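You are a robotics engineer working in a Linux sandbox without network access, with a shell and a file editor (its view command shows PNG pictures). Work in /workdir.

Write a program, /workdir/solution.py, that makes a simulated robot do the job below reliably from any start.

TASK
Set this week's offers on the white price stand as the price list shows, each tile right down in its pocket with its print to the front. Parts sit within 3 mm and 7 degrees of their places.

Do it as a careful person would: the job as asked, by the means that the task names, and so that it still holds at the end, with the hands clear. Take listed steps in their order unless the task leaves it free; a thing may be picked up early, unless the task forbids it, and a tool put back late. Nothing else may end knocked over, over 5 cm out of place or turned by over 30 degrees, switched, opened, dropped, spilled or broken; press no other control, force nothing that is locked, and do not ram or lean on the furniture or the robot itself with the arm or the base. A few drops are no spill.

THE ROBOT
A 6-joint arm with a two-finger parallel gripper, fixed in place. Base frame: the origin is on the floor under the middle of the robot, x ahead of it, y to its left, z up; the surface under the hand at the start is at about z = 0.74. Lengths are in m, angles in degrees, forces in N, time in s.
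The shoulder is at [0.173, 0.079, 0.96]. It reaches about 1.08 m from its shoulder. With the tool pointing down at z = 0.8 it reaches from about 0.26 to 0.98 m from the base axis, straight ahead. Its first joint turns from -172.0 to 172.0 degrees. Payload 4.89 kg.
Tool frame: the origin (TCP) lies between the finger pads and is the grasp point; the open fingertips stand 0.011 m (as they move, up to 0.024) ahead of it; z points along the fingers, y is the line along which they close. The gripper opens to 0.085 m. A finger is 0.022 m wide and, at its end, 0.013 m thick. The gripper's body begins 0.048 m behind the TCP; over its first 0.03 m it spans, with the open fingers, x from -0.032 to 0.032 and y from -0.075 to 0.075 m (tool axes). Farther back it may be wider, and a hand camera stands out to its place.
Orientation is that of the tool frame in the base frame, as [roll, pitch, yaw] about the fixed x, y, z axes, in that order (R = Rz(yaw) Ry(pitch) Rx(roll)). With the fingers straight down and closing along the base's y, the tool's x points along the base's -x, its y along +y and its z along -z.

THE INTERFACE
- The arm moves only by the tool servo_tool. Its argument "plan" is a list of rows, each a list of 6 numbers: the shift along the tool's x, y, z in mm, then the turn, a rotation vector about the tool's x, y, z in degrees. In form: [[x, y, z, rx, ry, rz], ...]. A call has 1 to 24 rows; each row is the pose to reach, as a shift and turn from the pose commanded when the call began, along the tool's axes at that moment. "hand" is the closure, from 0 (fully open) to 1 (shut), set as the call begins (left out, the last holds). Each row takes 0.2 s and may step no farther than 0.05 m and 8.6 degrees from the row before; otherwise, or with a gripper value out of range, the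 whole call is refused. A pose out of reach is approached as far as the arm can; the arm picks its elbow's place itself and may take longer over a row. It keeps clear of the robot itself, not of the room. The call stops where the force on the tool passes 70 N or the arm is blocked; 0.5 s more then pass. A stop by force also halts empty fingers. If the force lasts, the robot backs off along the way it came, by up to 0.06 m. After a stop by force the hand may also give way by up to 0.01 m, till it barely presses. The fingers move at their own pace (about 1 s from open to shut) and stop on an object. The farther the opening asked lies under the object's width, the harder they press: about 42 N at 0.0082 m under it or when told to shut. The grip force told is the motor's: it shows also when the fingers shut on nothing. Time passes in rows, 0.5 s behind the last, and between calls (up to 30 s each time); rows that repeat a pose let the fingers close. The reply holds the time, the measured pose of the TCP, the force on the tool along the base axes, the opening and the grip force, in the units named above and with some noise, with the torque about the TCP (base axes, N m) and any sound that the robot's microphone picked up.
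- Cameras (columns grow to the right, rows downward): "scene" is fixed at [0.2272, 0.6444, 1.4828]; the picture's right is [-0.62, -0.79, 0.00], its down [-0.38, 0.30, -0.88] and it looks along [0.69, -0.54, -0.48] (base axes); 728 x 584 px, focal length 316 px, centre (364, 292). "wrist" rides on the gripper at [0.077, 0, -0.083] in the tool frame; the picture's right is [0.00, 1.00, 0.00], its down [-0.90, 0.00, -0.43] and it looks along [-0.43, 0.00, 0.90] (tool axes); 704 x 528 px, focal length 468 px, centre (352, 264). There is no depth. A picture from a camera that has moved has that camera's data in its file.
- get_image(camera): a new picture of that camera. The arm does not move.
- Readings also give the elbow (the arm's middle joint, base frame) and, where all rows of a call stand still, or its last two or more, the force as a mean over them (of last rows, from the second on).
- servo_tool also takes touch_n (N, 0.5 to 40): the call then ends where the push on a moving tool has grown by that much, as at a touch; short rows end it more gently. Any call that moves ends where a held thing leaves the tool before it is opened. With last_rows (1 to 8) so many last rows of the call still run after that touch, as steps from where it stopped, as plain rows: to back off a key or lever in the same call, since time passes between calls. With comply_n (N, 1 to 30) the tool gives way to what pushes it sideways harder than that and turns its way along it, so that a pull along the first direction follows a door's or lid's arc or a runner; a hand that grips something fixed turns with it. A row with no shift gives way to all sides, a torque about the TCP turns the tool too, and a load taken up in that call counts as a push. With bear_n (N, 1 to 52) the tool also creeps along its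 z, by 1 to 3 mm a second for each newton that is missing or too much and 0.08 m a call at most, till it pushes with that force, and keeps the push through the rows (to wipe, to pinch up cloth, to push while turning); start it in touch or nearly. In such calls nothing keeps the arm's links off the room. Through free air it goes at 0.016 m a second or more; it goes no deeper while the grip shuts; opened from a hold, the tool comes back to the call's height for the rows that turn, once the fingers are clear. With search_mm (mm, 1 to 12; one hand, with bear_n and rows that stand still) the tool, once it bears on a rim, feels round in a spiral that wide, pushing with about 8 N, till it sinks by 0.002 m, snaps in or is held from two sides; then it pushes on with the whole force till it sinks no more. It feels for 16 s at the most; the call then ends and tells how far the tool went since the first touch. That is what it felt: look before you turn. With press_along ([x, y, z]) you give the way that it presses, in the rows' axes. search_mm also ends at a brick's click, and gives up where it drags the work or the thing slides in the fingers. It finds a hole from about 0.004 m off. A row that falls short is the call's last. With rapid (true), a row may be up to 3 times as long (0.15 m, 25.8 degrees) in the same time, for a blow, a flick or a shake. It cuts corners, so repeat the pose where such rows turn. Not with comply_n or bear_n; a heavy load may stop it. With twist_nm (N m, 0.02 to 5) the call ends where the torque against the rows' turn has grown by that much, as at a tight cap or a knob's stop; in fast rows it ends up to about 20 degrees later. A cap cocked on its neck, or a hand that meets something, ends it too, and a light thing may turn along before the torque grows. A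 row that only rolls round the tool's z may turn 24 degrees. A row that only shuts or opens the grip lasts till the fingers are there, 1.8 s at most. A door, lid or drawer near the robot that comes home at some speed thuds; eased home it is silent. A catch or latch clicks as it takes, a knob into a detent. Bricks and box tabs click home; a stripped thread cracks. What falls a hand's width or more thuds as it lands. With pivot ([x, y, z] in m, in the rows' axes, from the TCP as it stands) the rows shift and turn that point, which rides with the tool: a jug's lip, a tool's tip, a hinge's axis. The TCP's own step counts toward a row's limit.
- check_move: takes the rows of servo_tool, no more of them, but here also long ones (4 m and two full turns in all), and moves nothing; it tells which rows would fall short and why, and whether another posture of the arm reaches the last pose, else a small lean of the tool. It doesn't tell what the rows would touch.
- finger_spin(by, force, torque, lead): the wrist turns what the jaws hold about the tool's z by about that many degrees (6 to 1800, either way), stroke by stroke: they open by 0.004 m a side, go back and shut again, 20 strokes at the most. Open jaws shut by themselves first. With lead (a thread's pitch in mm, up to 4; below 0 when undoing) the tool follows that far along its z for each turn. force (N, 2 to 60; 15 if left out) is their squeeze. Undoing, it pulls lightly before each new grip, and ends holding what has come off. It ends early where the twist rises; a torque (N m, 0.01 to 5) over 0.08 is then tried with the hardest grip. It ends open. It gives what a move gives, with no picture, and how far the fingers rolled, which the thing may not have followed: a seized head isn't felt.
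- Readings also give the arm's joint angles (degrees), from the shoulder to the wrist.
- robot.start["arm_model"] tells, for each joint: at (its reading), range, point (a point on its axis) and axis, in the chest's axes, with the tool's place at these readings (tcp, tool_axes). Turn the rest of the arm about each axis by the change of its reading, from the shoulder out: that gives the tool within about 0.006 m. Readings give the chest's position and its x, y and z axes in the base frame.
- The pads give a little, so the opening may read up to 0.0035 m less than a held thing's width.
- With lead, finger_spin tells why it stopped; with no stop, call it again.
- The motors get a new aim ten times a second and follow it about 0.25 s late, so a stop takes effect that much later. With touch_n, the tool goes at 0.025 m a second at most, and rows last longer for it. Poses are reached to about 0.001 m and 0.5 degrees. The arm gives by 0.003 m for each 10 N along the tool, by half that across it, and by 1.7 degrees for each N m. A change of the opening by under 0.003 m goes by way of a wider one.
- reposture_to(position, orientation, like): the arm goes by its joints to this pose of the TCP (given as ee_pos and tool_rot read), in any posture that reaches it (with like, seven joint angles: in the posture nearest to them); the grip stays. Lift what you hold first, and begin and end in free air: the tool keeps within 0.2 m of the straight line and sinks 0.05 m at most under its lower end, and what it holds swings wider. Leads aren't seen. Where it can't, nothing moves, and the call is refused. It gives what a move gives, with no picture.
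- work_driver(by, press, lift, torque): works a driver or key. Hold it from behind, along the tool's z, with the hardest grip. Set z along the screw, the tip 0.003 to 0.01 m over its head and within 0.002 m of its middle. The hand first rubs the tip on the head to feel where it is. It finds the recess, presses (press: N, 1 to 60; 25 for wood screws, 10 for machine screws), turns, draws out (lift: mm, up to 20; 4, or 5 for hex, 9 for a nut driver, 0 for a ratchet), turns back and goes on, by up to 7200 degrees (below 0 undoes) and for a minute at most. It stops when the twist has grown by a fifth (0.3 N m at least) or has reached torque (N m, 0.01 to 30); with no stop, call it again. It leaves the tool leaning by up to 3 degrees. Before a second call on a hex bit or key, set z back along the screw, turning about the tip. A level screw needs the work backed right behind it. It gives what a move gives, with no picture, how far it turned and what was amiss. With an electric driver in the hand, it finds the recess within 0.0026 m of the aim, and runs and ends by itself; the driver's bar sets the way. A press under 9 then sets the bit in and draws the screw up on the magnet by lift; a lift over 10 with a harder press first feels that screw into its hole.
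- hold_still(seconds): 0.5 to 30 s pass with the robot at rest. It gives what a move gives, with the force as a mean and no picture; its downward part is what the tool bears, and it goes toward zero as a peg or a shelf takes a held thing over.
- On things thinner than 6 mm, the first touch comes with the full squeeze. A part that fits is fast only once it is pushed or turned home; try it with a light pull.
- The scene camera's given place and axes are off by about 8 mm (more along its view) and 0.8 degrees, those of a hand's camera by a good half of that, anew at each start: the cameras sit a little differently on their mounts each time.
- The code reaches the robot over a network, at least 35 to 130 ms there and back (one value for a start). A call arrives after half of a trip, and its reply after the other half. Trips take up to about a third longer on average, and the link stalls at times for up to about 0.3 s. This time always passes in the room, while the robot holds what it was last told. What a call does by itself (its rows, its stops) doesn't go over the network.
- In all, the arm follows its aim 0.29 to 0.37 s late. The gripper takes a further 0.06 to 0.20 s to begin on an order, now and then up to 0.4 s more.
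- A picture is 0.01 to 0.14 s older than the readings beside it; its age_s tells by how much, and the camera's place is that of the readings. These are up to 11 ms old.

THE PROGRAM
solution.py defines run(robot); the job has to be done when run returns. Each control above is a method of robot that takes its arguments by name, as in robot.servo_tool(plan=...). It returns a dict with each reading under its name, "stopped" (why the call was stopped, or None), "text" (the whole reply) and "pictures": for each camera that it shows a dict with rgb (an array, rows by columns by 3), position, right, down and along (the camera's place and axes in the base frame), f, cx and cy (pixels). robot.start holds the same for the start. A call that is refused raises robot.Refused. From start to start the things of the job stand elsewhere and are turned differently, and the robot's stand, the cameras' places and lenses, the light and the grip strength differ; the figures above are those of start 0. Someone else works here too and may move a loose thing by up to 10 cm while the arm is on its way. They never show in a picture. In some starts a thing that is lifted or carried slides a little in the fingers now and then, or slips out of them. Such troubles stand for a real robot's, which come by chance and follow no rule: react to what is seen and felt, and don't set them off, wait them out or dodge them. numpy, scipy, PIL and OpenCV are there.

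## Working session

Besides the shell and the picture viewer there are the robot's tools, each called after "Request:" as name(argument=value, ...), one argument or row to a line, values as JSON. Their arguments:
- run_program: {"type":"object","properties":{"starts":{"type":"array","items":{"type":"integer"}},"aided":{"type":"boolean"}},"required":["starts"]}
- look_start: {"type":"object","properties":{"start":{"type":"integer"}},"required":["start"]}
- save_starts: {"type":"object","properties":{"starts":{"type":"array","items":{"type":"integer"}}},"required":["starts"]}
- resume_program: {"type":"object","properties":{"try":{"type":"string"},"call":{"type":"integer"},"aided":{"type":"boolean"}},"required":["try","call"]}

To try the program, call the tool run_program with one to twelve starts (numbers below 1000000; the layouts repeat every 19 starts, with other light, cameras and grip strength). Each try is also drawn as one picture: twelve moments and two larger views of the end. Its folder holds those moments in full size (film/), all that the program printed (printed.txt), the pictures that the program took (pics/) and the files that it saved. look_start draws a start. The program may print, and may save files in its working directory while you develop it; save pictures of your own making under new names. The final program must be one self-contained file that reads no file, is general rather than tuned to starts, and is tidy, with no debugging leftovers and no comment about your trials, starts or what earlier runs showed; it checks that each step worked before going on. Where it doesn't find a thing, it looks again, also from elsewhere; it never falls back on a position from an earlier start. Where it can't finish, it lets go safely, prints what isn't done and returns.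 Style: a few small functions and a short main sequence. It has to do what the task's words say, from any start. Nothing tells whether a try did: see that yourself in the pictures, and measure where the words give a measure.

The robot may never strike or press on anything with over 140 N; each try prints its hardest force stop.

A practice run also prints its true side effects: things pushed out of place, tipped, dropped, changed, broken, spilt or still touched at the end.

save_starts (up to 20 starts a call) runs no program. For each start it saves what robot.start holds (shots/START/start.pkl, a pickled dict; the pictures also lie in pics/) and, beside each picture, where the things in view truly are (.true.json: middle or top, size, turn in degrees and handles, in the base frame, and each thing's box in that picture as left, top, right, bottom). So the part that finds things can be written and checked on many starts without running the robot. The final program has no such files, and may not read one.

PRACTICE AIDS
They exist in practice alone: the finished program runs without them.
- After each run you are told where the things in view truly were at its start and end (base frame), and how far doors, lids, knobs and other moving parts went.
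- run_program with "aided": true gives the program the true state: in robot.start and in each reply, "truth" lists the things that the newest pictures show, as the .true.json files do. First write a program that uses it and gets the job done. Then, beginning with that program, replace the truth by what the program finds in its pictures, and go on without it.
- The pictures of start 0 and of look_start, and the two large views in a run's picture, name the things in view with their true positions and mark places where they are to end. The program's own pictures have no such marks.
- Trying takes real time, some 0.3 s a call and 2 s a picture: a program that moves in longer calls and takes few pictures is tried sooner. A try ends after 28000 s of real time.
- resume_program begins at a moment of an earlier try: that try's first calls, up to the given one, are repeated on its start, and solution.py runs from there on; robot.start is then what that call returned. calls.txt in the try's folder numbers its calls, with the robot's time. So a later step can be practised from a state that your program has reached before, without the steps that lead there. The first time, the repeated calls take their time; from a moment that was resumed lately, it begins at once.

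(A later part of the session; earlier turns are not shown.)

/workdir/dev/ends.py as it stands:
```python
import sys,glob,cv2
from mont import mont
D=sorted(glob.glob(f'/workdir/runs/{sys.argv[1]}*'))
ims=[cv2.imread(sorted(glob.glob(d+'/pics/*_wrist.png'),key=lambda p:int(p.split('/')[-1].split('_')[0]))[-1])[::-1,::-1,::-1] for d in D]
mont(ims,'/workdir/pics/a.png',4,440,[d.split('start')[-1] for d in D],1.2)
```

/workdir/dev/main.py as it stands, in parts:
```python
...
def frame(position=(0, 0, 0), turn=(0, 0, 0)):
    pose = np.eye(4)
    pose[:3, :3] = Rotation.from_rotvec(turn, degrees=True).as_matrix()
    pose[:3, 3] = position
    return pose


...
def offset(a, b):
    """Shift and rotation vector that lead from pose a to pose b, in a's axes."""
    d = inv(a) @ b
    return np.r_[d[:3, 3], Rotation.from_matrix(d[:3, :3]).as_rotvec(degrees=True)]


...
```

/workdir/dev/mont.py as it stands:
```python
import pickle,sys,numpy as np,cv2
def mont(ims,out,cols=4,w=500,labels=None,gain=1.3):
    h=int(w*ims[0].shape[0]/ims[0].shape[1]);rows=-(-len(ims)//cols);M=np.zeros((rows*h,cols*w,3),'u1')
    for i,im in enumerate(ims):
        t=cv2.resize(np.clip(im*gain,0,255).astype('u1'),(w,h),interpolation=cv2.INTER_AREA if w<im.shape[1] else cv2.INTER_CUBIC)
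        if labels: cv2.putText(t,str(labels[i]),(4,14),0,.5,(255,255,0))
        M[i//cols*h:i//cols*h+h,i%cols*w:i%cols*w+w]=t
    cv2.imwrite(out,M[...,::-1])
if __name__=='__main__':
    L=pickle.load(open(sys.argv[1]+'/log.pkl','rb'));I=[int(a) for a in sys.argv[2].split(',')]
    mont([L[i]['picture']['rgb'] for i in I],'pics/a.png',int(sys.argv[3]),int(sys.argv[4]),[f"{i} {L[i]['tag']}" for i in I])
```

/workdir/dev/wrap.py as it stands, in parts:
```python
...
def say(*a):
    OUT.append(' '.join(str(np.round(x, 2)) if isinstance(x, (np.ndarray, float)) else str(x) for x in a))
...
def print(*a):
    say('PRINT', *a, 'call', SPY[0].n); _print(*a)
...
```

View /workdir/pics/a.png

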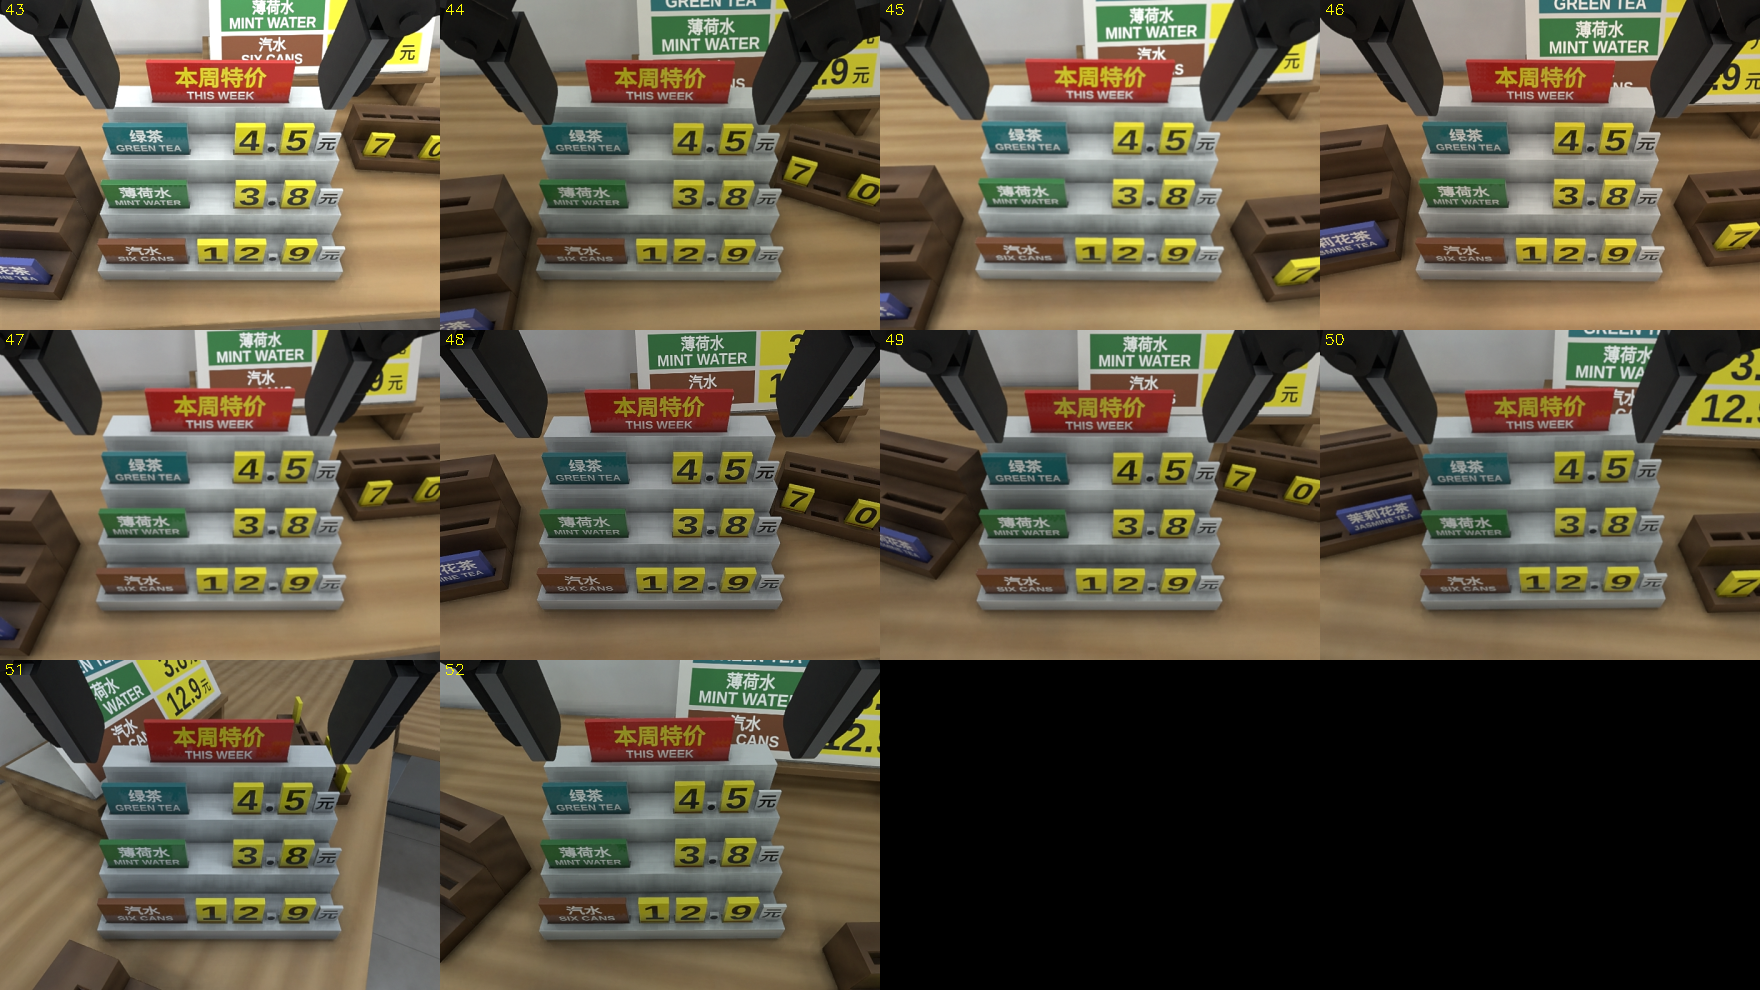

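Request:
run_program(
  starts=[53,54,55,56,57,58,59,60,61],
)

```text
start 53: the program ran to its end; ended at 636 s after 278 calls; force stops 0; side effects: none; picture: runs/031_start53/film.png
truly, at the start (base frame, m): price stand middle [0.636, -0.222, 0.816], turned -92.0 degrees; six cans nameplate middle [0.657, 0.129, 0.822], turned -72.0 degrees; number one tile middle [0.595, -0.482, 0.822], turned -105.0 degrees; number two tile middle [0.512, -0.6, 0.78], turned -105.0 degrees; number nine tile middle [0.606, -0.439, 0.822], turned -105.0 degrees; mint water nameplate middle [0.61, 0.114, 0.78], turned -72.0 degrees; number three tile middle [0.546, -0.47, 0.78], turned -105.0 degrees; number eight tile middle [0.583, -0.526, 0.822], turned -105.0 degrees; green tea nameplate middle [0.692, 0.025, 0.822], turned -72.0 degrees; number four tile middle [0.571, -0.569, 0.822], turned -105.0 degrees; number five tile middle [0.523, -0.557, 0.78], turned -105.0 degrees; offer header middle [0.722, 0.093, 0.869], turned -72.0 degrees; number seven tile middle [0.558, -0.426, 0.78], turned -105.0 degrees; number zero tile middle [0.535, -0.513, 0.78], turned -105.0 degrees; number six tile middle [0.56, -0.613, 0.822], turned -105.0 degrees; digit holder middle [0.569, -0.522, 0.774], turned -105.0 degrees
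truly, at the end (base frame, m): price stand middle [0.636, -0.222, 0.816], turned -92.0 degrees; six cans nameplate middle [0.553, -0.133, 0.78], turned -92.0 degrees; number one tile middle [0.551, -0.211, 0.78], turned -92.0 degrees; number two tile middle [0.55, -0.253, 0.78], turned -92.0 degrees; number nine tile middle [0.548, -0.309, 0.78], turned -92.0 degrees; mint water nameplate middle [0.603, -0.134, 0.822], turned -92.0 degrees; number three tile middle [0.599, -0.254, 0.822], turned -91.0 degrees; number eight tile middle [0.598, -0.311, 0.822], turned -92.0 degrees; green tea nameplate middle [0.653, -0.136, 0.864], turned -91.0 degrees; number four tile middle [0.65, -0.256, 0.864], turned -91.0 degrees; number five tile middle [0.647, -0.312, 0.864], turned -91.0 degrees; offer header middle [0.701, -0.224, 0.911], turned -92.0 degrees; number seven tile middle [0.558, -0.426, 0.78], turned -105.0 degrees; jasmine tea nameplate middle [0.644, 0.009, 0.78], turned -72.0 degrees; number zero tile middle [0.535, -0.513, 0.78], turned -105.0 degrees; digit holder middle [0.569, -0.522, 0.774], turned -105.0 degrees

start 54: the program ran to its end; ended at 635 s after 280 calls; force stops 0; side effects: none; picture: runs/031_start54/film.png
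truly, at the start (base frame, m): price stand middle [0.603, -0.276, 0.816], turned -85.0 degrees; six cans nameplate middle [0.51, 0.102, 0.822], turned -73.0 degrees; number one tile middle [0.578, -0.565, 0.822], turned -59.0 degrees; number two tile middle [0.604, -0.707, 0.78], turned -59.0 degrees; number nine tile middle [0.555, -0.527, 0.822], turned -59.0 degrees; mint water nameplate middle [0.462, 0.088, 0.78], turned -73.0 degrees; number three tile middle [0.535, -0.591, 0.78], turned -59.0 degrees; number eight tile middle [0.601, -0.604, 0.822], turned -59.0 degrees; green tea nameplate middle [0.542, -0.003, 0.822], turned -73.0 degrees; number four tile middle [0.624, -0.643, 0.822], turned -59.0 degrees; number five tile middle [0.581, -0.668, 0.78], turned -59.0 degrees; offer header middle [0.574, 0.064, 0.869], turned -73.0 degrees; name holder middle [0.536, 0.053, 0.795], turned -73.0 degrees; jasmine tea nameplate middle [0.494, -0.017, 0.78], turned -73.0 degrees; pegboard panel middle [0.719, 0.32, 0.8], turned -90.0 degrees; pegboard panel middle [0.753, 0.32, 0.8], turned -90.0 degrees
truly, at the end (base frame, m): price stand middle [0.603, -0.276, 0.816], turned -85.0 degrees; six cans nameplate middle [0.509, -0.199, 0.78], turned -85.0 degrees; number one tile middle [0.517, -0.276, 0.78], turned -84.0 degrees; number two tile middle [0.52, -0.318, 0.78], turned -84.0 degrees; number nine tile middle [0.526, -0.374, 0.78], turned -84.0 degrees; mint water nameplate middle [0.559, -0.194, 0.822], turned -85.0 degrees; number three tile middle [0.57, -0.313, 0.822], turned -84.0 degrees; number eight tile middle [0.575, -0.369, 0.822], turned -84.0 degrees; green tea nameplate middle [0.609, -0.189, 0.864], turned -84.0 degrees; number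 four tile middle [0.62, -0.309, 0.864], turned -84.0 degrees; number five tile middle [0.625, -0.364, 0.864], turned -84.0 degrees; offer header middle [0.667, -0.27, 0.911], turned -85.0 degrees; number seven tile middle [0.512, -0.552, 0.78], turned -59.0 degrees; jasmine tea nameplate middle [0.494, -0.018, 0.78], turned -73.0 degrees; number zero tile middle [0.558, -0.629, 0.78], turned -59.0 degrees; digit holder middle [0.589, -0.611, 0.774], turned -59.0 degrees

start 55: the program ran to its end; ended at 617 s after 278 calls; force stops 0; side effects: none; picture: runs/031_start55/film.png
truly, at the start (base frame, m): price stand middle [0.673, -0.268, 0.816], turned -89.0 degrees; six cans nameplate middle [0.577, 0.085, 0.822], turned -60.0 degrees; number one tile middle [0.697, -0.515, 0.822], turned -94.0 degrees; number two tile middle [0.637, -0.645, 0.78], turned -94.0 degrees; number nine tile middle [0.701, -0.47, 0.822], turned -94.0 degrees; mint water nameplate middle [0.534, 0.06, 0.78], turned -60.0 degrees; number three tile middle [0.648, -0.511, 0.78], turned -94.0 degrees; number eight tile middle [0.694, -0.559, 0.822], turned -94.0 degrees; green tea nameplate middle [0.633, -0.01, 0.822], turned -60.0 degrees; number four tile middle [0.691, -0.604, 0.822], turned -94.0 degrees; number five tile middle [0.641, -0.601, 0.78], turned -94.0 degrees; offer header middle [0.648, 0.063, 0.869], turned -60.0 degrees
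truly, at the end (base frame, m): price stand middle [0.673, -0.268, 0.816], turned -89.0 degrees; six cans nameplate middle [0.587, -0.183, 0.78], turned -89.0 degrees; number one tile middle [0.587, -0.261, 0.78], turned -89.0 degrees; number two tile middle [0.588, -0.303, 0.78], turned -89.0 degrees; number nine tile middle [0.589, -0.359, 0.78], turned -89.0 degrees; mint water nameplate middle [0.636, -0.182, 0.822], turned -89.0 degrees; number three tile middle [0.638, -0.302, 0.822], turned -89.0 degrees; number eight tile middle [0.638, -0.358, 0.822], turned -89.0 degrees; green tea nameplate middle [0.687, -0.181, 0.864], turned -89.0 degrees; number four tile middle [0.688, -0.302, 0.864], turned -89.0 degrees; number five tile middle [0.688, -0.358, 0.864], turned -90.0 degrees; offer header middle [0.737, -0.267, 0.911], turned -89.0 degrees; jasmine tea nameplate middle [0.589, -0.035, 0.78], turned -60.0 degrees; number seven tile middle [0.651, -0.466, 0.78], turned -94.0 degrees; number zero tile middle [0.644, -0.556, 0.78], turned -94.0 degrees; name holder middle [0.615, 0.043, 0.795], turned -60.0 degrees

start 56: the program ran to its end; ended at 636 s after 278 calls; force stops 0; side effects: none; picture: runs/031_start56/film.png
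truly, at the start (base frame, m): price stand middle [0.564, -0.167, 0.816], turned -82.0 degrees; six cans nameplate middle [0.536, 0.202, 0.822], turned -93.0 degrees; number one tile middle [0.675, -0.465, 0.822], turned -100.0 degrees; number two tile middle [0.602, -0.588, 0.78], turned -100.0 degrees; number nine tile middle [0.683, -0.42, 0.822], turned -100.0 degrees; mint water nameplate middle [0.486, 0.204, 0.78], turned -93.0 degrees; number three tile middle [0.626, -0.456, 0.78], turned -100.0 degrees; number eight tile middle [0.667, -0.509, 0.822], turned -100.0 degrees; green tea nameplate middle [0.531, 0.092, 0.822], turned -93.0 degrees; number four tile middle [0.659, -0.553, 0.822], turned -100.0 degrees; number five tile middle [0.61, -0.544, 0.78], turned -100.0 degrees; offer header middle [0.584, 0.144, 0.869], turned -93.0 degrees
truly, at the end (base frame, m): price stand middle [0.564, -0.167, 0.816], turned -82.0 degrees; six cans nameplate middle [0.467, -0.095, 0.78], turned -81.0 degrees; number one tile middle [0.478, -0.172, 0.78], turned -82.0 degrees; number two tile middle [0.484, -0.213, 0.78], turned -82.0 degrees; number nine tile middle [0.493, -0.268, 0.78], turned -82.0 degrees; mint water nameplate middle [0.516, -0.087, 0.822], turned -82.0 degrees; number three tile middle [0.533, -0.205, 0.822], turned -82.0 degrees; number eight tile middle [0.542, -0.261, 0.822], turned -82.0 degrees; green tea nameplate middle [0.566, -0.08, 0.864], turned -82.0 degrees; number four tile middle [0.583, -0.198, 0.864], turned -81.0 degrees; number five tile middle [0.592, -0.254, 0.864], turned -82.0 degrees; offer header middle [0.628, -0.158, 0.911], turned -82.0 degrees; jasmine tea nameplate middle [0.481, 0.095, 0.78], turned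 -93.0 degrees; number seven tile middle [0.634, -0.411, 0.78], turned -100.0 degrees; name holder middle [0.545, 0.146, 0.795], turned -93.0 degrees; number zero tile middle [0.618, -0.5, 0.78], turned -100.0 degrees

start 57: the program ran to its end; ended at 658 s after 286 calls; force stops 0; side effects: none; picture: runs/031_start57/film.png
truly, at the start (base frame, m): price stand middle [0.628, -0.218, 0.816], turned -95.0 degrees; six cans nameplate middle [0.575, 0.134, 0.822], turned -87.0 degrees; number one tile middle [0.582, -0.515, 0.822], turned -104.0 degrees; number two tile middle [0.5, -0.633, 0.78], turned -104.0 degrees; number nine tile middle [0.593, -0.471, 0.822], turned -104.0 degrees; mint water nameplate middle [0.525, 0.131, 0.78], turned -87.0 degrees; number three tile middle [0.533, -0.502, 0.78], turned -104.0 degrees; number eight tile middle [0.571, -0.558, 0.822], turned -104.0 degrees; green tea nameplate middle [0.581, 0.024, 0.822], turned -87.0 degrees; number four tile middle [0.56, -0.602, 0.822], turned -104.0 degrees; number five tile middle [0.511, -0.59, 0.78], turned -104.0 degrees; offer header middle [0.628, 0.082, 0.869], turned -87.0 degrees; number zero tile middle [0.522, -0.546, 0.78], turned -104.0 degrees; number six tile middle [0.549, -0.645, 0.822], turned -104.0 degrees; number seven tile middle [0.544, -0.459, 0.78], turned -104.0 degrees; digit holder middle [0.557, -0.555, 0.774], turned -104.0 degrees
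truly, at the end (base frame, m): price stand middle [0.628, -0.218, 0.816], turned -95.0 degrees; six cans nameplate middle [0.55, -0.124, 0.78], turned -95.0 degrees; number one tile middle [0.543, -0.201, 0.78], turned -95.0 degrees; number two tile middle [0.539, -0.244, 0.78], turned -95.0 degrees; number nine tile middle [0.534, -0.3, 0.78], turned -95.0 degrees; mint water nameplate middle [0.6, -0.129, 0.822], turned -95.0 degrees; number three tile middle [0.589, -0.248, 0.822], turned -95.0 degrees; number eight tile middle [0.583, -0.304, 0.822], turned -95.0 degrees; green tea nameplate middle [0.649, -0.133, 0.864], turned -95.0 degrees; number four tile middle [0.638, -0.253, 0.864], turned -95.0 degrees; number five tile middle [0.633, -0.309, 0.864], turned -95.0 degrees; offer header middle [0.691, -0.224, 0.911], turned -95.0 degrees; jasmine tea nameplate middle [0.531, 0.022, 0.78], turned -87.0 degrees; number seven tile middle [0.544, -0.459, 0.78], turned -104.0 degrees; name holder middle [0.589, 0.08, 0.795], turned -87.0 degrees; number zero tile middle [0.522, -0.546, 0.78], turned -104.0 degrees

start 58: the program ran to its end; ended at 657 s after 278 calls; force stops 0; side effects: none; picture: runs/031_start58/film.png
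truly, at the start (base frame, m): price stand middle [0.621, -0.167, 0.816], turned -87.0 degrees; six cans nameplate middle [0.692, 0.218, 0.822], turned -88.0 degrees; number one tile middle [0.671, -0.458, 0.822], turned -89.0 degrees; number two tile middle [0.625, -0.594, 0.78], turned -89.0 degrees; number nine tile middle [0.67, -0.413, 0.822], turned -89.0 degrees; mint water nameplate middle [0.642, 0.216, 0.78], turned -88.0 degrees; number three tile middle [0.621, -0.459, 0.78], turned -89.0 degrees; number eight tile middle [0.672, -0.503, 0.822], turned -89.0 degrees; green tea nameplate middle [0.696, 0.108, 0.822], turned -88.0 degrees; number four tile middle [0.673, -0.548, 0.822], turned -89.0 degrees; number five tile middle [0.623, -0.549, 0.78], turned -89.0 degrees; offer header middle [0.744, 0.165, 0.869], turned -88.0 degrees
truly, at the end (base frame, m): price stand middle [0.621, -0.167, 0.816], turned -87.0 degrees; six cans nameplate middle [0.53, -0.085, 0.78], turned -87.0 degrees; number one tile middle [0.534, -0.163, 0.78], turned -87.0 degrees; number two tile middle [0.537, -0.204, 0.78], turned -87.0 degrees; number nine tile middle [0.54, -0.261, 0.78], turned -87.0 degrees; mint water nameplate middle [0.579, -0.083, 0.822], turned -87.0 degrees; number three tile middle [0.586, -0.202, 0.822], turned -87.0 degrees; number eight tile middle [0.59, -0.258, 0.822], turned -87.0 degrees; green tea nameplate middle [0.629, -0.079, 0.864], turned -87.0 degrees; number four tile middle [0.636, -0.199, 0.864], turned -87.0 degrees; number five tile middle [0.639, -0.255, 0.864], turned -87.0 degrees; offer header middle [0.684, -0.163, 0.911], turned -87.0 degrees; number seven tile middle [0.62, -0.414, 0.78], turned -89.0 degrees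; jasmine tea nameplate middle [0.646, 0.106, 0.78], turned -88.0 degrees; number zero tile middle [0.622, -0.504, 0.78], turned -89.0 degrees

start 59: the program ran to its end; ended at 641 s after 286 calls; force stops 0; side effects: none; picture: runs/031_start59/film.png
truly, at the start (base frame, m): price stand middle [0.72, -0.179, 0.816], turned -94.0 degrees; six cans nameplate middle [0.725, 0.182, 0.822], turned -126.0 degrees; number one tile middle [0.676, -0.441, 0.822], turned -72.0 degrees; number two tile middle [0.671, -0.585, 0.78], turned -72.0 degrees; number nine tile middle [0.662, -0.399, 0.822], turned -72.0 degrees; mint water nameplate middle [0.685, 0.211, 0.78], turned -126.0 degrees; number three tile middle [0.628, -0.457, 0.78], turned -72.0 degrees; number eight tile middle [0.69, -0.484, 0.822], turned -72.0 degrees; green tea nameplate middle [0.661, 0.093, 0.822], turned -126.0 degrees; number four tile middle [0.704, -0.527, 0.822], turned -72.0 degrees; number five tile middle [0.657, -0.543, 0.78], turned -72.0 degrees; offer header middle [0.734, 0.108, 0.869], turned -126.0 degrees
truly, at the end (base frame, m): price stand middle [0.72, -0.179, 0.816], turned -94.0 degrees; six cans nameplate middle [0.639, -0.087, 0.78], turned -94.0 degrees; number one tile middle [0.635, -0.165, 0.78], turned -94.0 degrees; number two tile middle [0.632, -0.207, 0.78], turned -94.0 degrees; number nine tile middle [0.628, -0.263, 0.78], turned -94.0 degrees; mint water nameplate middle [0.689, -0.09, 0.822], turned -94.0 degrees; number three tile middle [0.682, -0.21, 0.822], turned -94.0 degrees; number eight tile middle [0.678, -0.266, 0.822], turned -94.0 degrees; green tea nameplate middle [0.739, -0.094, 0.864], turned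 -94.0 degrees; number four tile middle [0.732, -0.213, 0.864], turned -94.0 degrees; number five tile middle [0.728, -0.269, 0.864], turned -94.0 degrees; offer header middle [0.783, -0.182, 0.911], turned -94.0 degrees; number seven tile middle [0.614, -0.415, 0.78], turned -72.0 degrees; jasmine tea nameplate middle [0.62, 0.122, 0.78], turned -126.0 degrees; name holder middle [0.702, 0.131, 0.795], turned -126.0 degrees; number zero tile middle [0.642, -0.5, 0.78], turned -72.0 degrees

start 60: the program ran to its end; ended at 636 s after 286 calls; force stops 0; side effects: none; picture: runs/031_start60/film.png
truly, at the start (base frame, m): price stand middle [0.574, -0.275, 0.816], turned -93.0 degrees; six cans nameplate middle [0.573, 0.118, 0.822], turned -88.0 degrees; number one tile middle [0.484, -0.523, 0.822], turned -68.0 degrees; number two tile middle [0.488, -0.667, 0.78], turned -68.0 degrees; number nine tile middle [0.467, -0.481, 0.822], turned -68.0 degrees; mint water nameplate middle [0.523, 0.116, 0.78], turned -88.0 degrees; number three tile middle [0.437, -0.542, 0.78], turned -68.0 degrees; number eight tile middle [0.501, -0.565, 0.822], turned -68.0 degrees; green tea nameplate middle [0.577, 0.008, 0.822], turned -88.0 degrees; number four tile middle [0.518, -0.607, 0.822], turned -68.0 degrees; number five tile middle [0.471, -0.625, 0.78], turned -68.0 degrees; offer header middle [0.625, 0.064, 0.869], turned -88.0 degrees; number seven tile middle [0.421, -0.5, 0.78], turned -68.0 degrees; number zero tile middle [0.454, -0.584, 0.78], turned -68.0 degrees
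truly, at the end (base frame, m): price stand middle [0.574, -0.275, 0.816], turned -93.0 degrees; six cans nameplate middle [0.493, -0.184, 0.78], turned -93.0 degrees; number one tile middle [0.488, -0.261, 0.78], turned -93.0 degrees; number two tile middle [0.486, -0.303, 0.78], turned -94.0 degrees; number nine tile middle [0.483, -0.359, 0.78], turned -93.0 degrees; mint water nameplate middle [0.543, -0.186, 0.822], turned -93.0 degrees; number three tile middle [0.536, -0.306, 0.822], turned -94.0 degrees; number eight tile middle [0.533, -0.362, 0.822], turned -93.0 degrees; green tea nameplate middle [0.593, -0.19, 0.864], turned -93.0 degrees; number four tile middle [0.586, -0.309, 0.864], turned -93.0 degrees; number five tile middle [0.582, -0.365, 0.864], turned -93.0 degrees; offer header middle [0.638, -0.279, 0.911], turned -93.0 degrees; number seven tile middle [0.421, -0.5, 0.78], turned -68.0 degrees; jasmine tea nameplate middle [0.527, 0.006, 0.78], turned -88.0 degrees; digit holder middle [0.488, -0.57, 0.774], turned -68.0 degrees; number zero tile middle [0.454, -0.584, 0.78], turned -68.0 degrees

start 61: the program ran to its end; ended at 703 s after 318 calls; force stops 0; side effects: none; picture: runs/031_start61/film.png
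truly, at the start (base frame, m): price stand middle [0.488, -0.306, 0.816], turned 170.0 degrees; six cans nameplate middle [0.564, 0.018, 0.822], turned -105.0 degrees; number one tile middle [0.532, -0.544, 0.822], turned -74.0 degrees; number two tile middle [0.522, -0.688, 0.78], turned -74.0 degrees; number nine tile middle [0.519, -0.501, 0.822], turned -74.0 degrees; mint water nameplate middle [0.516, 0.031, 0.78], turned -105.0 degrees; number three tile middle [0.484, -0.558, 0.78], turned -74.0 degrees; number eight tile middle [0.545, -0.587, 0.822], turned -74.0 degrees; green tea nameplate middle [0.536, -0.088, 0.822], turned -105.0 degrees; number four tile middle [0.557, -0.63, 0.822], turned -74.0 degrees; number five tile middle [0.509, -0.644, 0.78], turned -74.0 degrees; offer header middle [0.598, -0.048, 0.869], turned -105.0 degrees; number seven tile middle [0.471, -0.515, 0.78], turned -74.0 degrees
truly, at the end (base frame, m): price stand middle [0.488, -0.306, 0.816], turned 170.0 degrees; six cans nameplate middle [0.589, -0.236, 0.78], turned 170.0 degrees; number one tile middle [0.512, -0.223, 0.78], turned 170.0 degrees; number two tile middle [0.47, -0.216, 0.78], turned 170.0 degrees; number nine tile middle [0.415, -0.206, 0.78], turned 170.0 degrees; mint water nameplate middle [0.58, -0.285, 0.822], turned 170.0 degrees; number three tile middle [0.462, -0.265, 0.822], turned 170.0 degrees; number eight tile middle [0.406, -0.255, 0.822], turned 170.0 degrees; green tea nameplate middle [0.571, -0.335, 0.864], turned 170.0 degrees; number four tile middle [0.453, -0.314, 0.864], turned 170.0 degrees; number five tile middle [0.398, -0.304, 0.864], turned 170.0 degrees; offer header middle [0.477, -0.369, 0.911], turned 170.0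 degrees; jasmine tea nameplate middle [0.487, -0.075, 0.78], turned -105.0 degrees; name holder middle [0.561, -0.038, 0.795], turned -105.0 degrees; price list middle [0.789, -0.456, 0.953], turned -91.0 degrees; number seven tile middle [0.471, -0.515, 0.78], turned -74.0 degrees
```

```bash
cd /workdir/dev; cat > meas.py <<'EOF'
import numpy as np
from scipy.optimize import minimize_scalar
# start: stand x y yaw | six cans, 1, 2, 9, mint, 3, 8, green, 4, 5, header (x, y in mm)
D='''43 596 -164 -93 515 -73 510 -151 508 -192 505 -248 564 -76 558 -196 555 -251 614 -78 608 -199 605 -254 660 -167
44 540 -176 -95 461 -83 454 -160 451 -202 446 -257 511 -87 501 -206 496 -262 561 -91 551 -210 546 -266 603 -181
45 592 -113 -95 514 -19 507 -97 503 -138 498 -194 564 -23 553 -143 548 -199 614 -28 603 -148 597 -204 656 -119
46 584 -159 -93 503 -67 499 -146 496 -188 493 -243 553 -70 547 -190 543 -246 603 -73 596 -193 593 -249 648 -162
47 561 -222 -96 485 -127 476 -205 473 -247 467 -302 535 -132 522 -252 517 -308 584 -138 572 -257 567 -312 625 -228
48 674 -272 -96 597 -178 589 -255 585 -297 580 -353 647 -183 635 -302 629 -357 697 -188 685 -307 679 -363 738 -279
49 466 -332 -90 380 -245 380 -323 380 -365 380 -421 430 -246 430 -365 430 -422 480 -246 480 -365 480 -422 530 -332
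50 526 -268 -85 432 -188 440 -267 443 -308 447 -364 482 -184 493 -304 497 -360 532 -181 542 -300 547 -356 589 -262
51 562 -224 -155 603 -109 533 -143 494 -161 444 -185 624 -155 516 -206 465 -230 645 -200 537 -251 487 -275 589 -282
52 655 -169 -81 557 -97 569 -174 575 -215 584 -271 606 -89 624 -208 633 -263 655 -81 674 -200 683 -255 718 -159
53 636 -222 -92 553 -133 551 -211 550 -253 548 -309 603 -134 599 -254 598 -311 653 -136 650 -256 647 -312 701 -224
54 603 -276 -85 509 -199 517 -276 520 -318 526 -374 559 -194 570 -313 575 -369 609 -189 620 -309 625 -364 667 -270
55 673 -268 -89 587 -183 587 -261 588 -303 589 -359 636 -182 638 -302 638 -358 687 -181 688 -302 688 -358 737 -267
56 564 -167 -82 467 -95 478 -172 484 -213 493 -268 516 -87 533 -205 542 -261 566 -80 583 -198 592 -254 628 -158
57 628 -218 -95 550 -124 543 -201 539 -244 534 -300 600 -129 589 -248 583 -304 649 -133 638 -253 633 -309 691 -224
58 621 -167 -87 530 -85 534 -163 537 -204 540 -261 579 -83 586 -202 590 -258 629 -79 636 -199 639 -255 684 -163
59 720 -179 -94 639 -87 635 -165 632 -207 628 -263 689 -90 682 -210 678 -266 739 -94 732 -213 728 -269 783 -182
60 574 -275 -93 493 -184 488 -261 486 -303 483 -359 543 -186 536 -306 533 -362 593 -190 586 -309 582 -365 638 -279
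61 488 -306 170 589 -236 512 -223 470 -216 415 -206 580 -285 462 -265 406 -255 571 -335 453 -314 398 -304 477 -369'''
N=np.array([(x,(s-2)*50+14) for s,x in [(0,-86.5),(0,-8.5),(0,33.5),(0,89.5),(1,-86.5),(1,33.5),(1,89.5),(2,-86.5),(2,33.5),(2,89.5),(3,0)]])
for l in D.split('\n'):
    v=np.array(l.split(),float);P=v[4:].reshape(-1,2)-v[1:3]
    def e(a):
        c,s=np.cos(np.radians(a)),np.sin(np.radians(a));return P@np.array([[c,-s],[s,c]])-N
    a=minimize_scalar(lambda a:(e(a)**2).sum(),bounds=(v[3]-.5,v[3]+.5),method='bounded').x
    print(int(v[0]),'worst %.1f mm'%np.linalg.norm(e(a),axis=1).max(),end='; ')
EOF
python meas.py; python ends.py 031; cmp main.py ../solution.py && echo same
```

```text
43 worst 0.8 mm; 44 worst 1.1 mm; 45 worst 0.9 mm; 46 worst 0.9 mm; 47 worst 1.2 mm; 48 worst 0.9 mm; 49 worst 0.6 mm; 50 worst 1.5 mm; 51 worst 1.2 mm; 52 worst 0.7 mm; 53 worst 1.0 mm; 54 worst 1.0 mm; 55 worst 1.2 mm; 56 worst 1.2 mm; 57 worst 0.9 mm; 58 worst 1.5 mm; 59 worst 1.3 mm; 60 worst 0.7 mm; 61 worst 0.9 mm; same
```

View /workdir/pics/a.png

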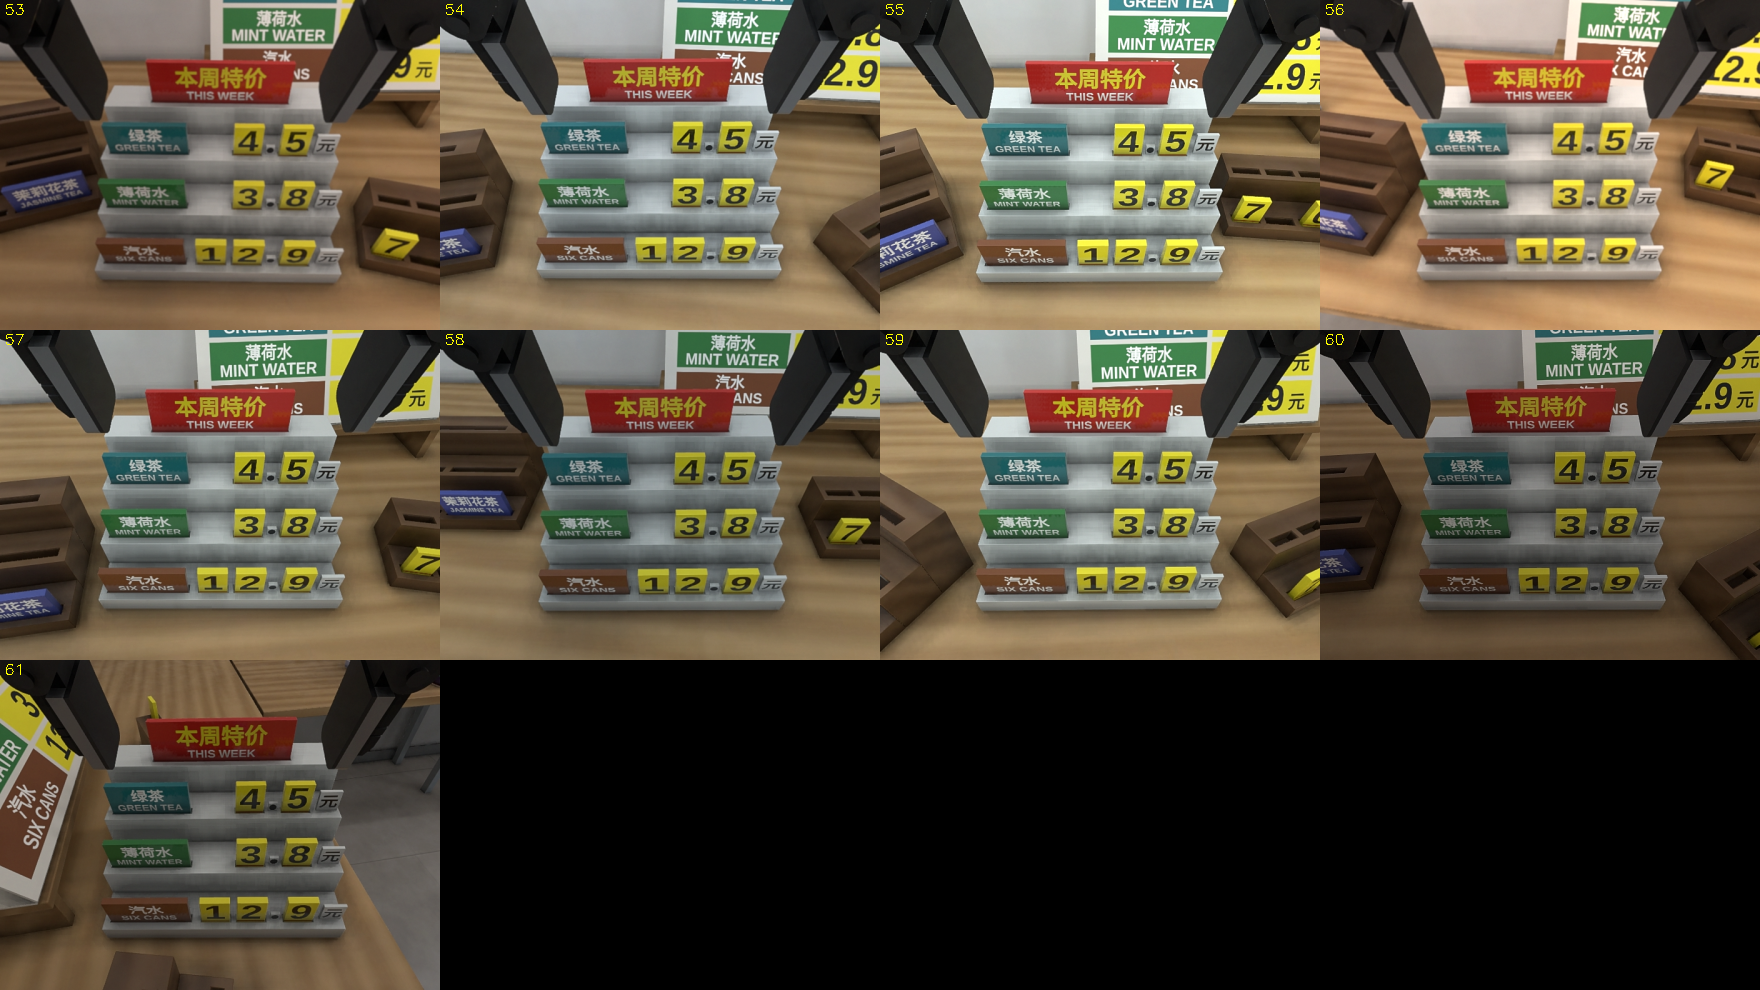

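```bash
cd /workdir/dev; cp main.py final_v1.py; cat > shove.py <<'EOF'

_track = track
def track(arm, rack, pocket, scene):
    true = rack.pose
    if random.random() < 0.45:
        k = random.random(); a = random.uniform(0, 6.28); d = random.uniform(8, 100)
        shift, turn = ((d * np.cos(a), d * np.sin(a), 0), random.uniform(-20, 20) * (k < .4)) if k < .7 else (random.choice(((45, 0, 0), (-45, 0, 0), (0, 50, 0), (0, -50, 0), (12, 0, 0), (0, 9, 0))), 0)
        rack.pose = true @ frame(shift, (0, 0, turn))
        r = _track(arm, rack, pocket, scene); e = offset(true, rack.pose)[[0, 1, 5]]
        say('SHOVE', rack.name, np.array(shift), float(turn), 'error', e)
        if abs(e).max() > 3: say('SHOVE WRONG'); rack.pose = true; return _track(arm, rack, pocket, scene)
        return r
    return _track(arm, rack, pocket, scene)
EOF
cat main.py wrap.py shove.py > ../solution.py
```

```text
(no output)
```

Request:
run_program(
  starts=[20,4,1],
  aided=true,
)

```text
start 20: the program ran to its end; ended at 1095 s after 519 calls; force stops 0; side effects: none; picture: runs/032_start20/film.png
truly, at the start (base frame, m): price stand middle [0.621, -0.166, 0.816], turned -87.0 degrees; six cans nameplate middle [0.692, 0.218, 0.822], turned -88.0 degrees; number one tile middle [0.671, -0.457, 0.822], turned -88.0 degrees; number two tile middle [0.625, -0.594, 0.78], turned -88.0 degrees; number nine tile middle [0.67, -0.412, 0.822], turned -88.0 degrees; mint water nameplate middle [0.642, 0.217, 0.78], turned -88.0 degrees; number three tile middle [0.621, -0.459, 0.78], turned -88.0 degrees; number eight tile middle [0.672, -0.502, 0.822], turned -88.0 degrees; green tea nameplate middle [0.696, 0.108, 0.822], turned -88.0 degrees; number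 four tile middle [0.674, -0.547, 0.822], turned -88.0 degrees; number five tile middle [0.624, -0.549, 0.78], turned -88.0 degrees; offer header middle [0.744, 0.165, 0.869], turned -88.0 degrees; number seven tile middle [0.62, -0.414, 0.78], turned -88.0 degrees; price list middle [0.947, -0.37, 0.953], turned -90.0 degrees; jasmine tea nameplate middle [0.646, 0.107, 0.78], turned -88.0 degrees
truly, at the end (base frame, m): price stand middle [0.621, -0.166, 0.816], turned -87.0 degrees; six cans nameplate middle [0.53, -0.085, 0.78], turned -87.0 degrees; number one tile middle [0.534, -0.163, 0.78], turned -87.0 degrees; number two tile middle [0.536, -0.205, 0.78], turned -87.0 degrees; number nine tile middle [0.539, -0.26, 0.78], turned -87.0 degrees; mint water nameplate middle [0.58, -0.082, 0.822], turned -87.0 degrees; number three tile middle [0.586, -0.202, 0.822], turned -86.0 degrees; number eight tile middle [0.589, -0.258, 0.822], turned -87.0 degrees; green tea nameplate middle [0.629, -0.08, 0.864], turned -87.0 degrees; number four tile middle [0.636, -0.199, 0.864], turned -87.0 degrees; number five tile middle [0.639, -0.255, 0.864], turned -87.0 degrees; offer header middle [0.684, -0.163, 0.911], turned -87.0 degrees; number seven tile middle [0.619, -0.414, 0.78], turned -89.0 degrees; jasmine tea nameplate middle [0.646, 0.107, 0.78], turned -88.0 degrees; number zero tile middle [0.622, -0.504, 0.78], turned -88.0 degrees
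Trouble with the digit for step 2, +34 mm from the middle: it is not in the fingers.

start 4: the program ran to its end; ended at 793 s after 349 calls; force stops 0; side effects: none; picture: runs/032_start4/film.png
truly, at the start (base frame, m): price stand middle [0.488, -0.306, 0.816], turned 170.0 degrees; six cans nameplate middle [0.564, 0.019, 0.822], turned -105.0 degrees; number one tile middle [0.532, -0.544, 0.822], turned -74.0 degrees; number two tile middle [0.522, -0.687, 0.78], turned -74.0 degrees; number nine tile middle [0.52, -0.501, 0.822], turned -74.0 degrees; mint water nameplate middle [0.516, 0.032, 0.78], turned -105.0 degrees; number three tile middle [0.484, -0.558, 0.78], turned -74.0 degrees; number eight tile middle [0.545, -0.587, 0.822], turned -74.0 degrees; green tea nameplate middle [0.536, -0.088, 0.822], turned -105.0 degrees; number four tile middle [0.558, -0.63, 0.822], turned -74.0 degrees; number five tile middle [0.51, -0.644, 0.78], turned -74.0 degrees; offer header middle [0.598, -0.048, 0.869], turned -105.0 degrees; number seven tile middle [0.472, -0.515, 0.78], turned -74.0 degrees; jasmine tea nameplate middle [0.487, -0.075, 0.78], turned -105.0 degrees; number zero tile middle [0.497, -0.601, 0.78], turned -74.0 degrees
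truly, at the end (base frame, m): price stand middle [0.488, -0.306, 0.816], turned 170.0 degrees; six cans nameplate middle [0.588, -0.236, 0.78], turned 170.0 degrees; number one tile middle [0.511, -0.222, 0.78], turned 170.0 degrees; number two tile middle [0.47, -0.215, 0.78], turned 170.0 degrees; number nine tile middle [0.415, -0.205, 0.78], turned 170.0 degrees; mint water nameplate middle [0.579, -0.285, 0.822], turned 170.0 degrees; number three tile middle [0.462, -0.264, 0.822], turned 170.0 degrees; number eight tile middle [0.406, -0.255, 0.822], turned 170.0 degrees; green tea nameplate middle [0.571, -0.334, 0.864], turned 170.0 degrees; number four tile middle [0.452, -0.313, 0.864], turned 170.0 degrees; number five tile middle [0.397, -0.304, 0.864], turned 170.0 degrees; offer header middle [0.477, -0.368, 0.911], turned 170.0 degrees; jasmine tea nameplate middle [0.487, -0.075, 0.78], turned -105.0 degrees; name holder middle [0.561, -0.037, 0.795], turned -105.0 degrees; price list middle [0.789, -0.455, 0.953], turned -91.0 degrees; number seven tile middle [0.472, -0.515, 0.78], turned -74.0 degrees

start 1: the program ran to its end; ended at 1763 s after 768 calls; force stops 0; side effects: none; picture: runs/032_start1/film.png
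truly, at the start (base frame, m): price stand middle [0.621, -0.166, 0.816], turned -87.0 degrees; six cans nameplate middle [0.692, 0.218, 0.822], turned -88.0 degrees; number one tile middle [0.671, -0.457, 0.822], turned -88.0 degrees; number two tile middle [0.625, -0.594, 0.78], turned -88.0 degrees; number nine tile middle [0.67, -0.412, 0.822], turned -88.0 degrees; mint water nameplate middle [0.642, 0.217, 0.78], turned -88.0 degrees; number three tile middle [0.621, -0.459, 0.78], turned -88.0 degrees; number eight tile middle [0.672, -0.502, 0.822], turned -88.0 degrees; green tea nameplate middle [0.696, 0.108, 0.822], turned -88.0 degrees; number four tile middle [0.674, -0.547, 0.822], turned -88.0 degrees; number five tile middle [0.624, -0.549, 0.78], turned -88.0 degrees; offer header middle [0.744, 0.165, 0.869], turned -88.0 degrees; jasmine tea nameplate middle [0.646, 0.107, 0.78], turned -88.0 degrees; name holder middle [0.705, 0.164, 0.795], turned -88.0 degrees
truly, at the end (base frame, m): price stand middle [0.621, -0.166, 0.816], turned -87.0 degrees; six cans nameplate middle [0.53, -0.085, 0.78], turned -87.0 degrees; number one tile middle [0.534, -0.163, 0.78], turned -87.0 degrees; number two tile middle [0.537, -0.205, 0.78], turned -87.0 degrees; number nine tile middle [0.54, -0.261, 0.78], turned -87.0 degrees; mint water nameplate middle [0.58, -0.082, 0.822], turned -87.0 degrees; number three tile middle [0.587, -0.202, 0.822], turned -87.0 degrees; number eight tile middle [0.59, -0.258, 0.822], turned -87.0 degrees; green tea nameplate middle [0.63, -0.079, 0.864], turned -87.0 degrees; number four tile middle [0.637, -0.199, 0.864], turned -87.0 degrees; number five tile middle [0.64, -0.255, 0.864], turned -87.0 degrees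; offer header middle [0.685, -0.163, 0.911], turned -87.0 degrees
Trouble with the digit for step 3, +34 mm from the middle: it is not in the fingers.
Trouble with the header for step 4, +0 mm from the middle: something was in the way.
Trouble with the header for step 4, +0 mm from the middle: something was in the way.
Trouble with the header for step 4, +0 mm from the middle: something was in the way.
Trouble with the header for step 4, +0 mm from the middle: something was in the way.
```

```bash
cd /workdir; cp dev/final_v1.py solution.py; for d in runs/032*; do echo $d; python - $d <<'EOF'
import sys
q=[]
for l in open(sys.argv[1]+'/out.txt'):
    w=l.split()
    if w[0]=='fit_rack': q.append(w[-1])
    elif w[0]=='search_rack': q.append('S')
    elif w[0] in('SHOVE','PRINT','stop'): print(l.strip()[:130],'|',' '.join(q));q=[]
    elif w[0] in('take','PUSH'): q=[]
EOF
done
```

```text
runs/032_start1
SHOVE digit holder [12  0  0] 0.0 error [10.74  0.66  0.  ] | S S 0.86 S 0.91 0.67
SHOVE WRONG | 
SHOVE digit holder [  0 -50   0] 0.0 error [0.46 0.5  0.08] | 0.15 0.31 0.17 S 0.89 0.92
SHOVE stand [  0 -50   0] 0.0 error [-0.06  0.04  0.02] | 0.2 0.18 0.23 S 0.96 0.94
SHOVE digit holder [44.54 79.2   0.  ] 7.8 error [ 0.03  0.33 -0.03] | 0.06 0.06 0.11 S 0.94 0.92
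SHOVE digit holder [21.85 48.22  0.  ] -0.0 error [-0.2   0.09  0.04] | 0.24 0.17 0.24 S 0.9 0.92
stop 215 stopped in row 5: the held thing left the tool; the commanded pose is now the measured one [-0.6 -0.2  0.3] | 0.17
PRINT Trouble with the digit for step 3, +34 mm from the middle: it is not in the fingers. call 215 | 
SHOVE stand [-13.33   3.78   0.  ] -0.0 error [ 11.77 -16.7  -10.16] | 0.18 0.14 0.2 S 0.87 0.81
SHOVE WRONG | 
SHOVE stand [ 2.87 18.93  0.  ] 0.0 error [-0.11 20.32 -0.08] | 0.27 0.8
SHOVE WRONG | 
SHOVE name holder [-8.24 55.23  0.  ] -4.25 error [-0.43  0.63 -0.06] | 0.15 0.15 0.13 S 0.97 0.89
SHOVE stand [-45   0   0] 0.0 error [-42.44  -0.42  -0.01] | 0.61
SHOVE WRONG | 
PRINT Trouble with the header for step 4, +0 mm from the middle: something was in the way. call 440 | 0.82
PRINT Trouble with the header for step 4, +0 mm from the middle: something was in the way. call 477 | 0.83
PRINT Trouble with the header for step 4, +0 mm from the middle: something was in the way. call 514 | 0.82
PRINT Trouble with the header for step 4, +0 mm from the middle: something was in the way. call 551 | 0.83
SHOVE name holder [98.47 -6.01  0.  ] 19.93 error [ 0.95 -0.4   0.05] | S 0.86
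SHOVE stand [0 9 0] 0.0 error [ 1.02 -0.45 -0.06] | 0.47 0.39 0.34 S 0.88 0.89
SHOVE stand [45  0  0] 0.0 error [43.79  0.23  0.04] | 0.61
SHOVE WRONG | 
SHOVE stand [-45   0   0] 0.0 error [-47.07   0.29  -0.01] | 0.36 0.52
SHOVE WRONG | 
runs/032_start20
SHOVE digit holder [-69.97 -15.39   0.  ] -0.0 error [ 0.08  0.27 -0.05] | S S 0.92 S 0.9 0.22 0.22 0.29 S 0.92 0.91
SHOVE stand [  0 -50   0] 0.0 error [-0.05  0.16  0.08] | 0.24 0.21 0.24 S 0.97 0.87
SHOVE stand [-4.3  -8.88  0.  ] -0.11 error [ 0.08 -0.2   0.01] | 0.37 0.42 0.39 S 0.93 0.89
SHOVE digit holder [ 14.55 -14.62   0.  ] -0.0 error [-0.74 -0.1  -0.  ] | 0.26 0.24 0.41 S 0.9 0.92
stop 164 stopped in row 7: the held thing left the tool; the commanded pose is now the measured one [ 0.2 -0.9 -1.1] | 
PRINT Trouble with the digit for step 2, +34 mm from the middle: it is not in the fingers. call 164 | 
SHOVE digit holder [-12.45  19.22   0.  ] -0.0 error [0.32 0.09 0.02] | 0.11 0.07 0.14 S 0.85 0.92
SHOVE digit holder [92.22 25.08  0.  ] 3.83 error [-0.41 -0.43  0.09] | 0.07 0.05 0.09 S 0.89 0.88
SHOVE stand [-9.36 44.19  0.  ] 16.95 error [ 0.58 -0.18 -0.08] | 0.13 0.09 0.13 S 0.93 0.75
SHOVE digit holder [7.53 3.3  0.  ] -0.0 error [ 1.61 -0.3  -0.03] | 0.72
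SHOVE name holder [0 9 0] 0.0 error [ 0.11  0.03 -0.1 ] | 0.32 0.35 0.36 S 0.08 S 0.94 0.86
SHOVE stand [ 0 50  0] 0.0 error [ 0.62  0.55 -0.12] | 0.3 0.29 0.26 S 0.91 0.86
SHOVE stand [  0 -50   0] 0.0 error [-0.92  0.06  0.08] | 0.22 0.19 0.41 S 0.9 0.82
SHOVE name holder [-58.51  17.48   0.  ] 0.0 error [ 0.17 -0.53  0.01] | 0.29 0.09 0.18 S 0.91 0.98
runs/032_start4
SHOVE stand [12  0  0] 0.0 error [10.13 -0.34  0.04] | 0.72
SHOVE WRONG | 
SHOVE digit holder [ 34.38 -22.76   0.  ] -0.0 error [ 0.06  0.08 -0.  ] | 0.3 0.23 0.33 S 0.91 0.83
SHOVE name holder [  5.65 -41.87   0.  ] 0.48 error [-0.43  0.18  0.02] | 0.26 0.23 0.26 S 0.98 0.87
SHOVE name holder [  0 -50   0] 0.0 error [ 0.42 -0.13 -0.  ] | 0.29 0.24 0.43 S 0.97 0.94
SHOVE stand [0 9 0] 0.0 error [ 0.41 -0.04 -0.04] | 0.36 0.31 0.3 S 0.92 0.87
```

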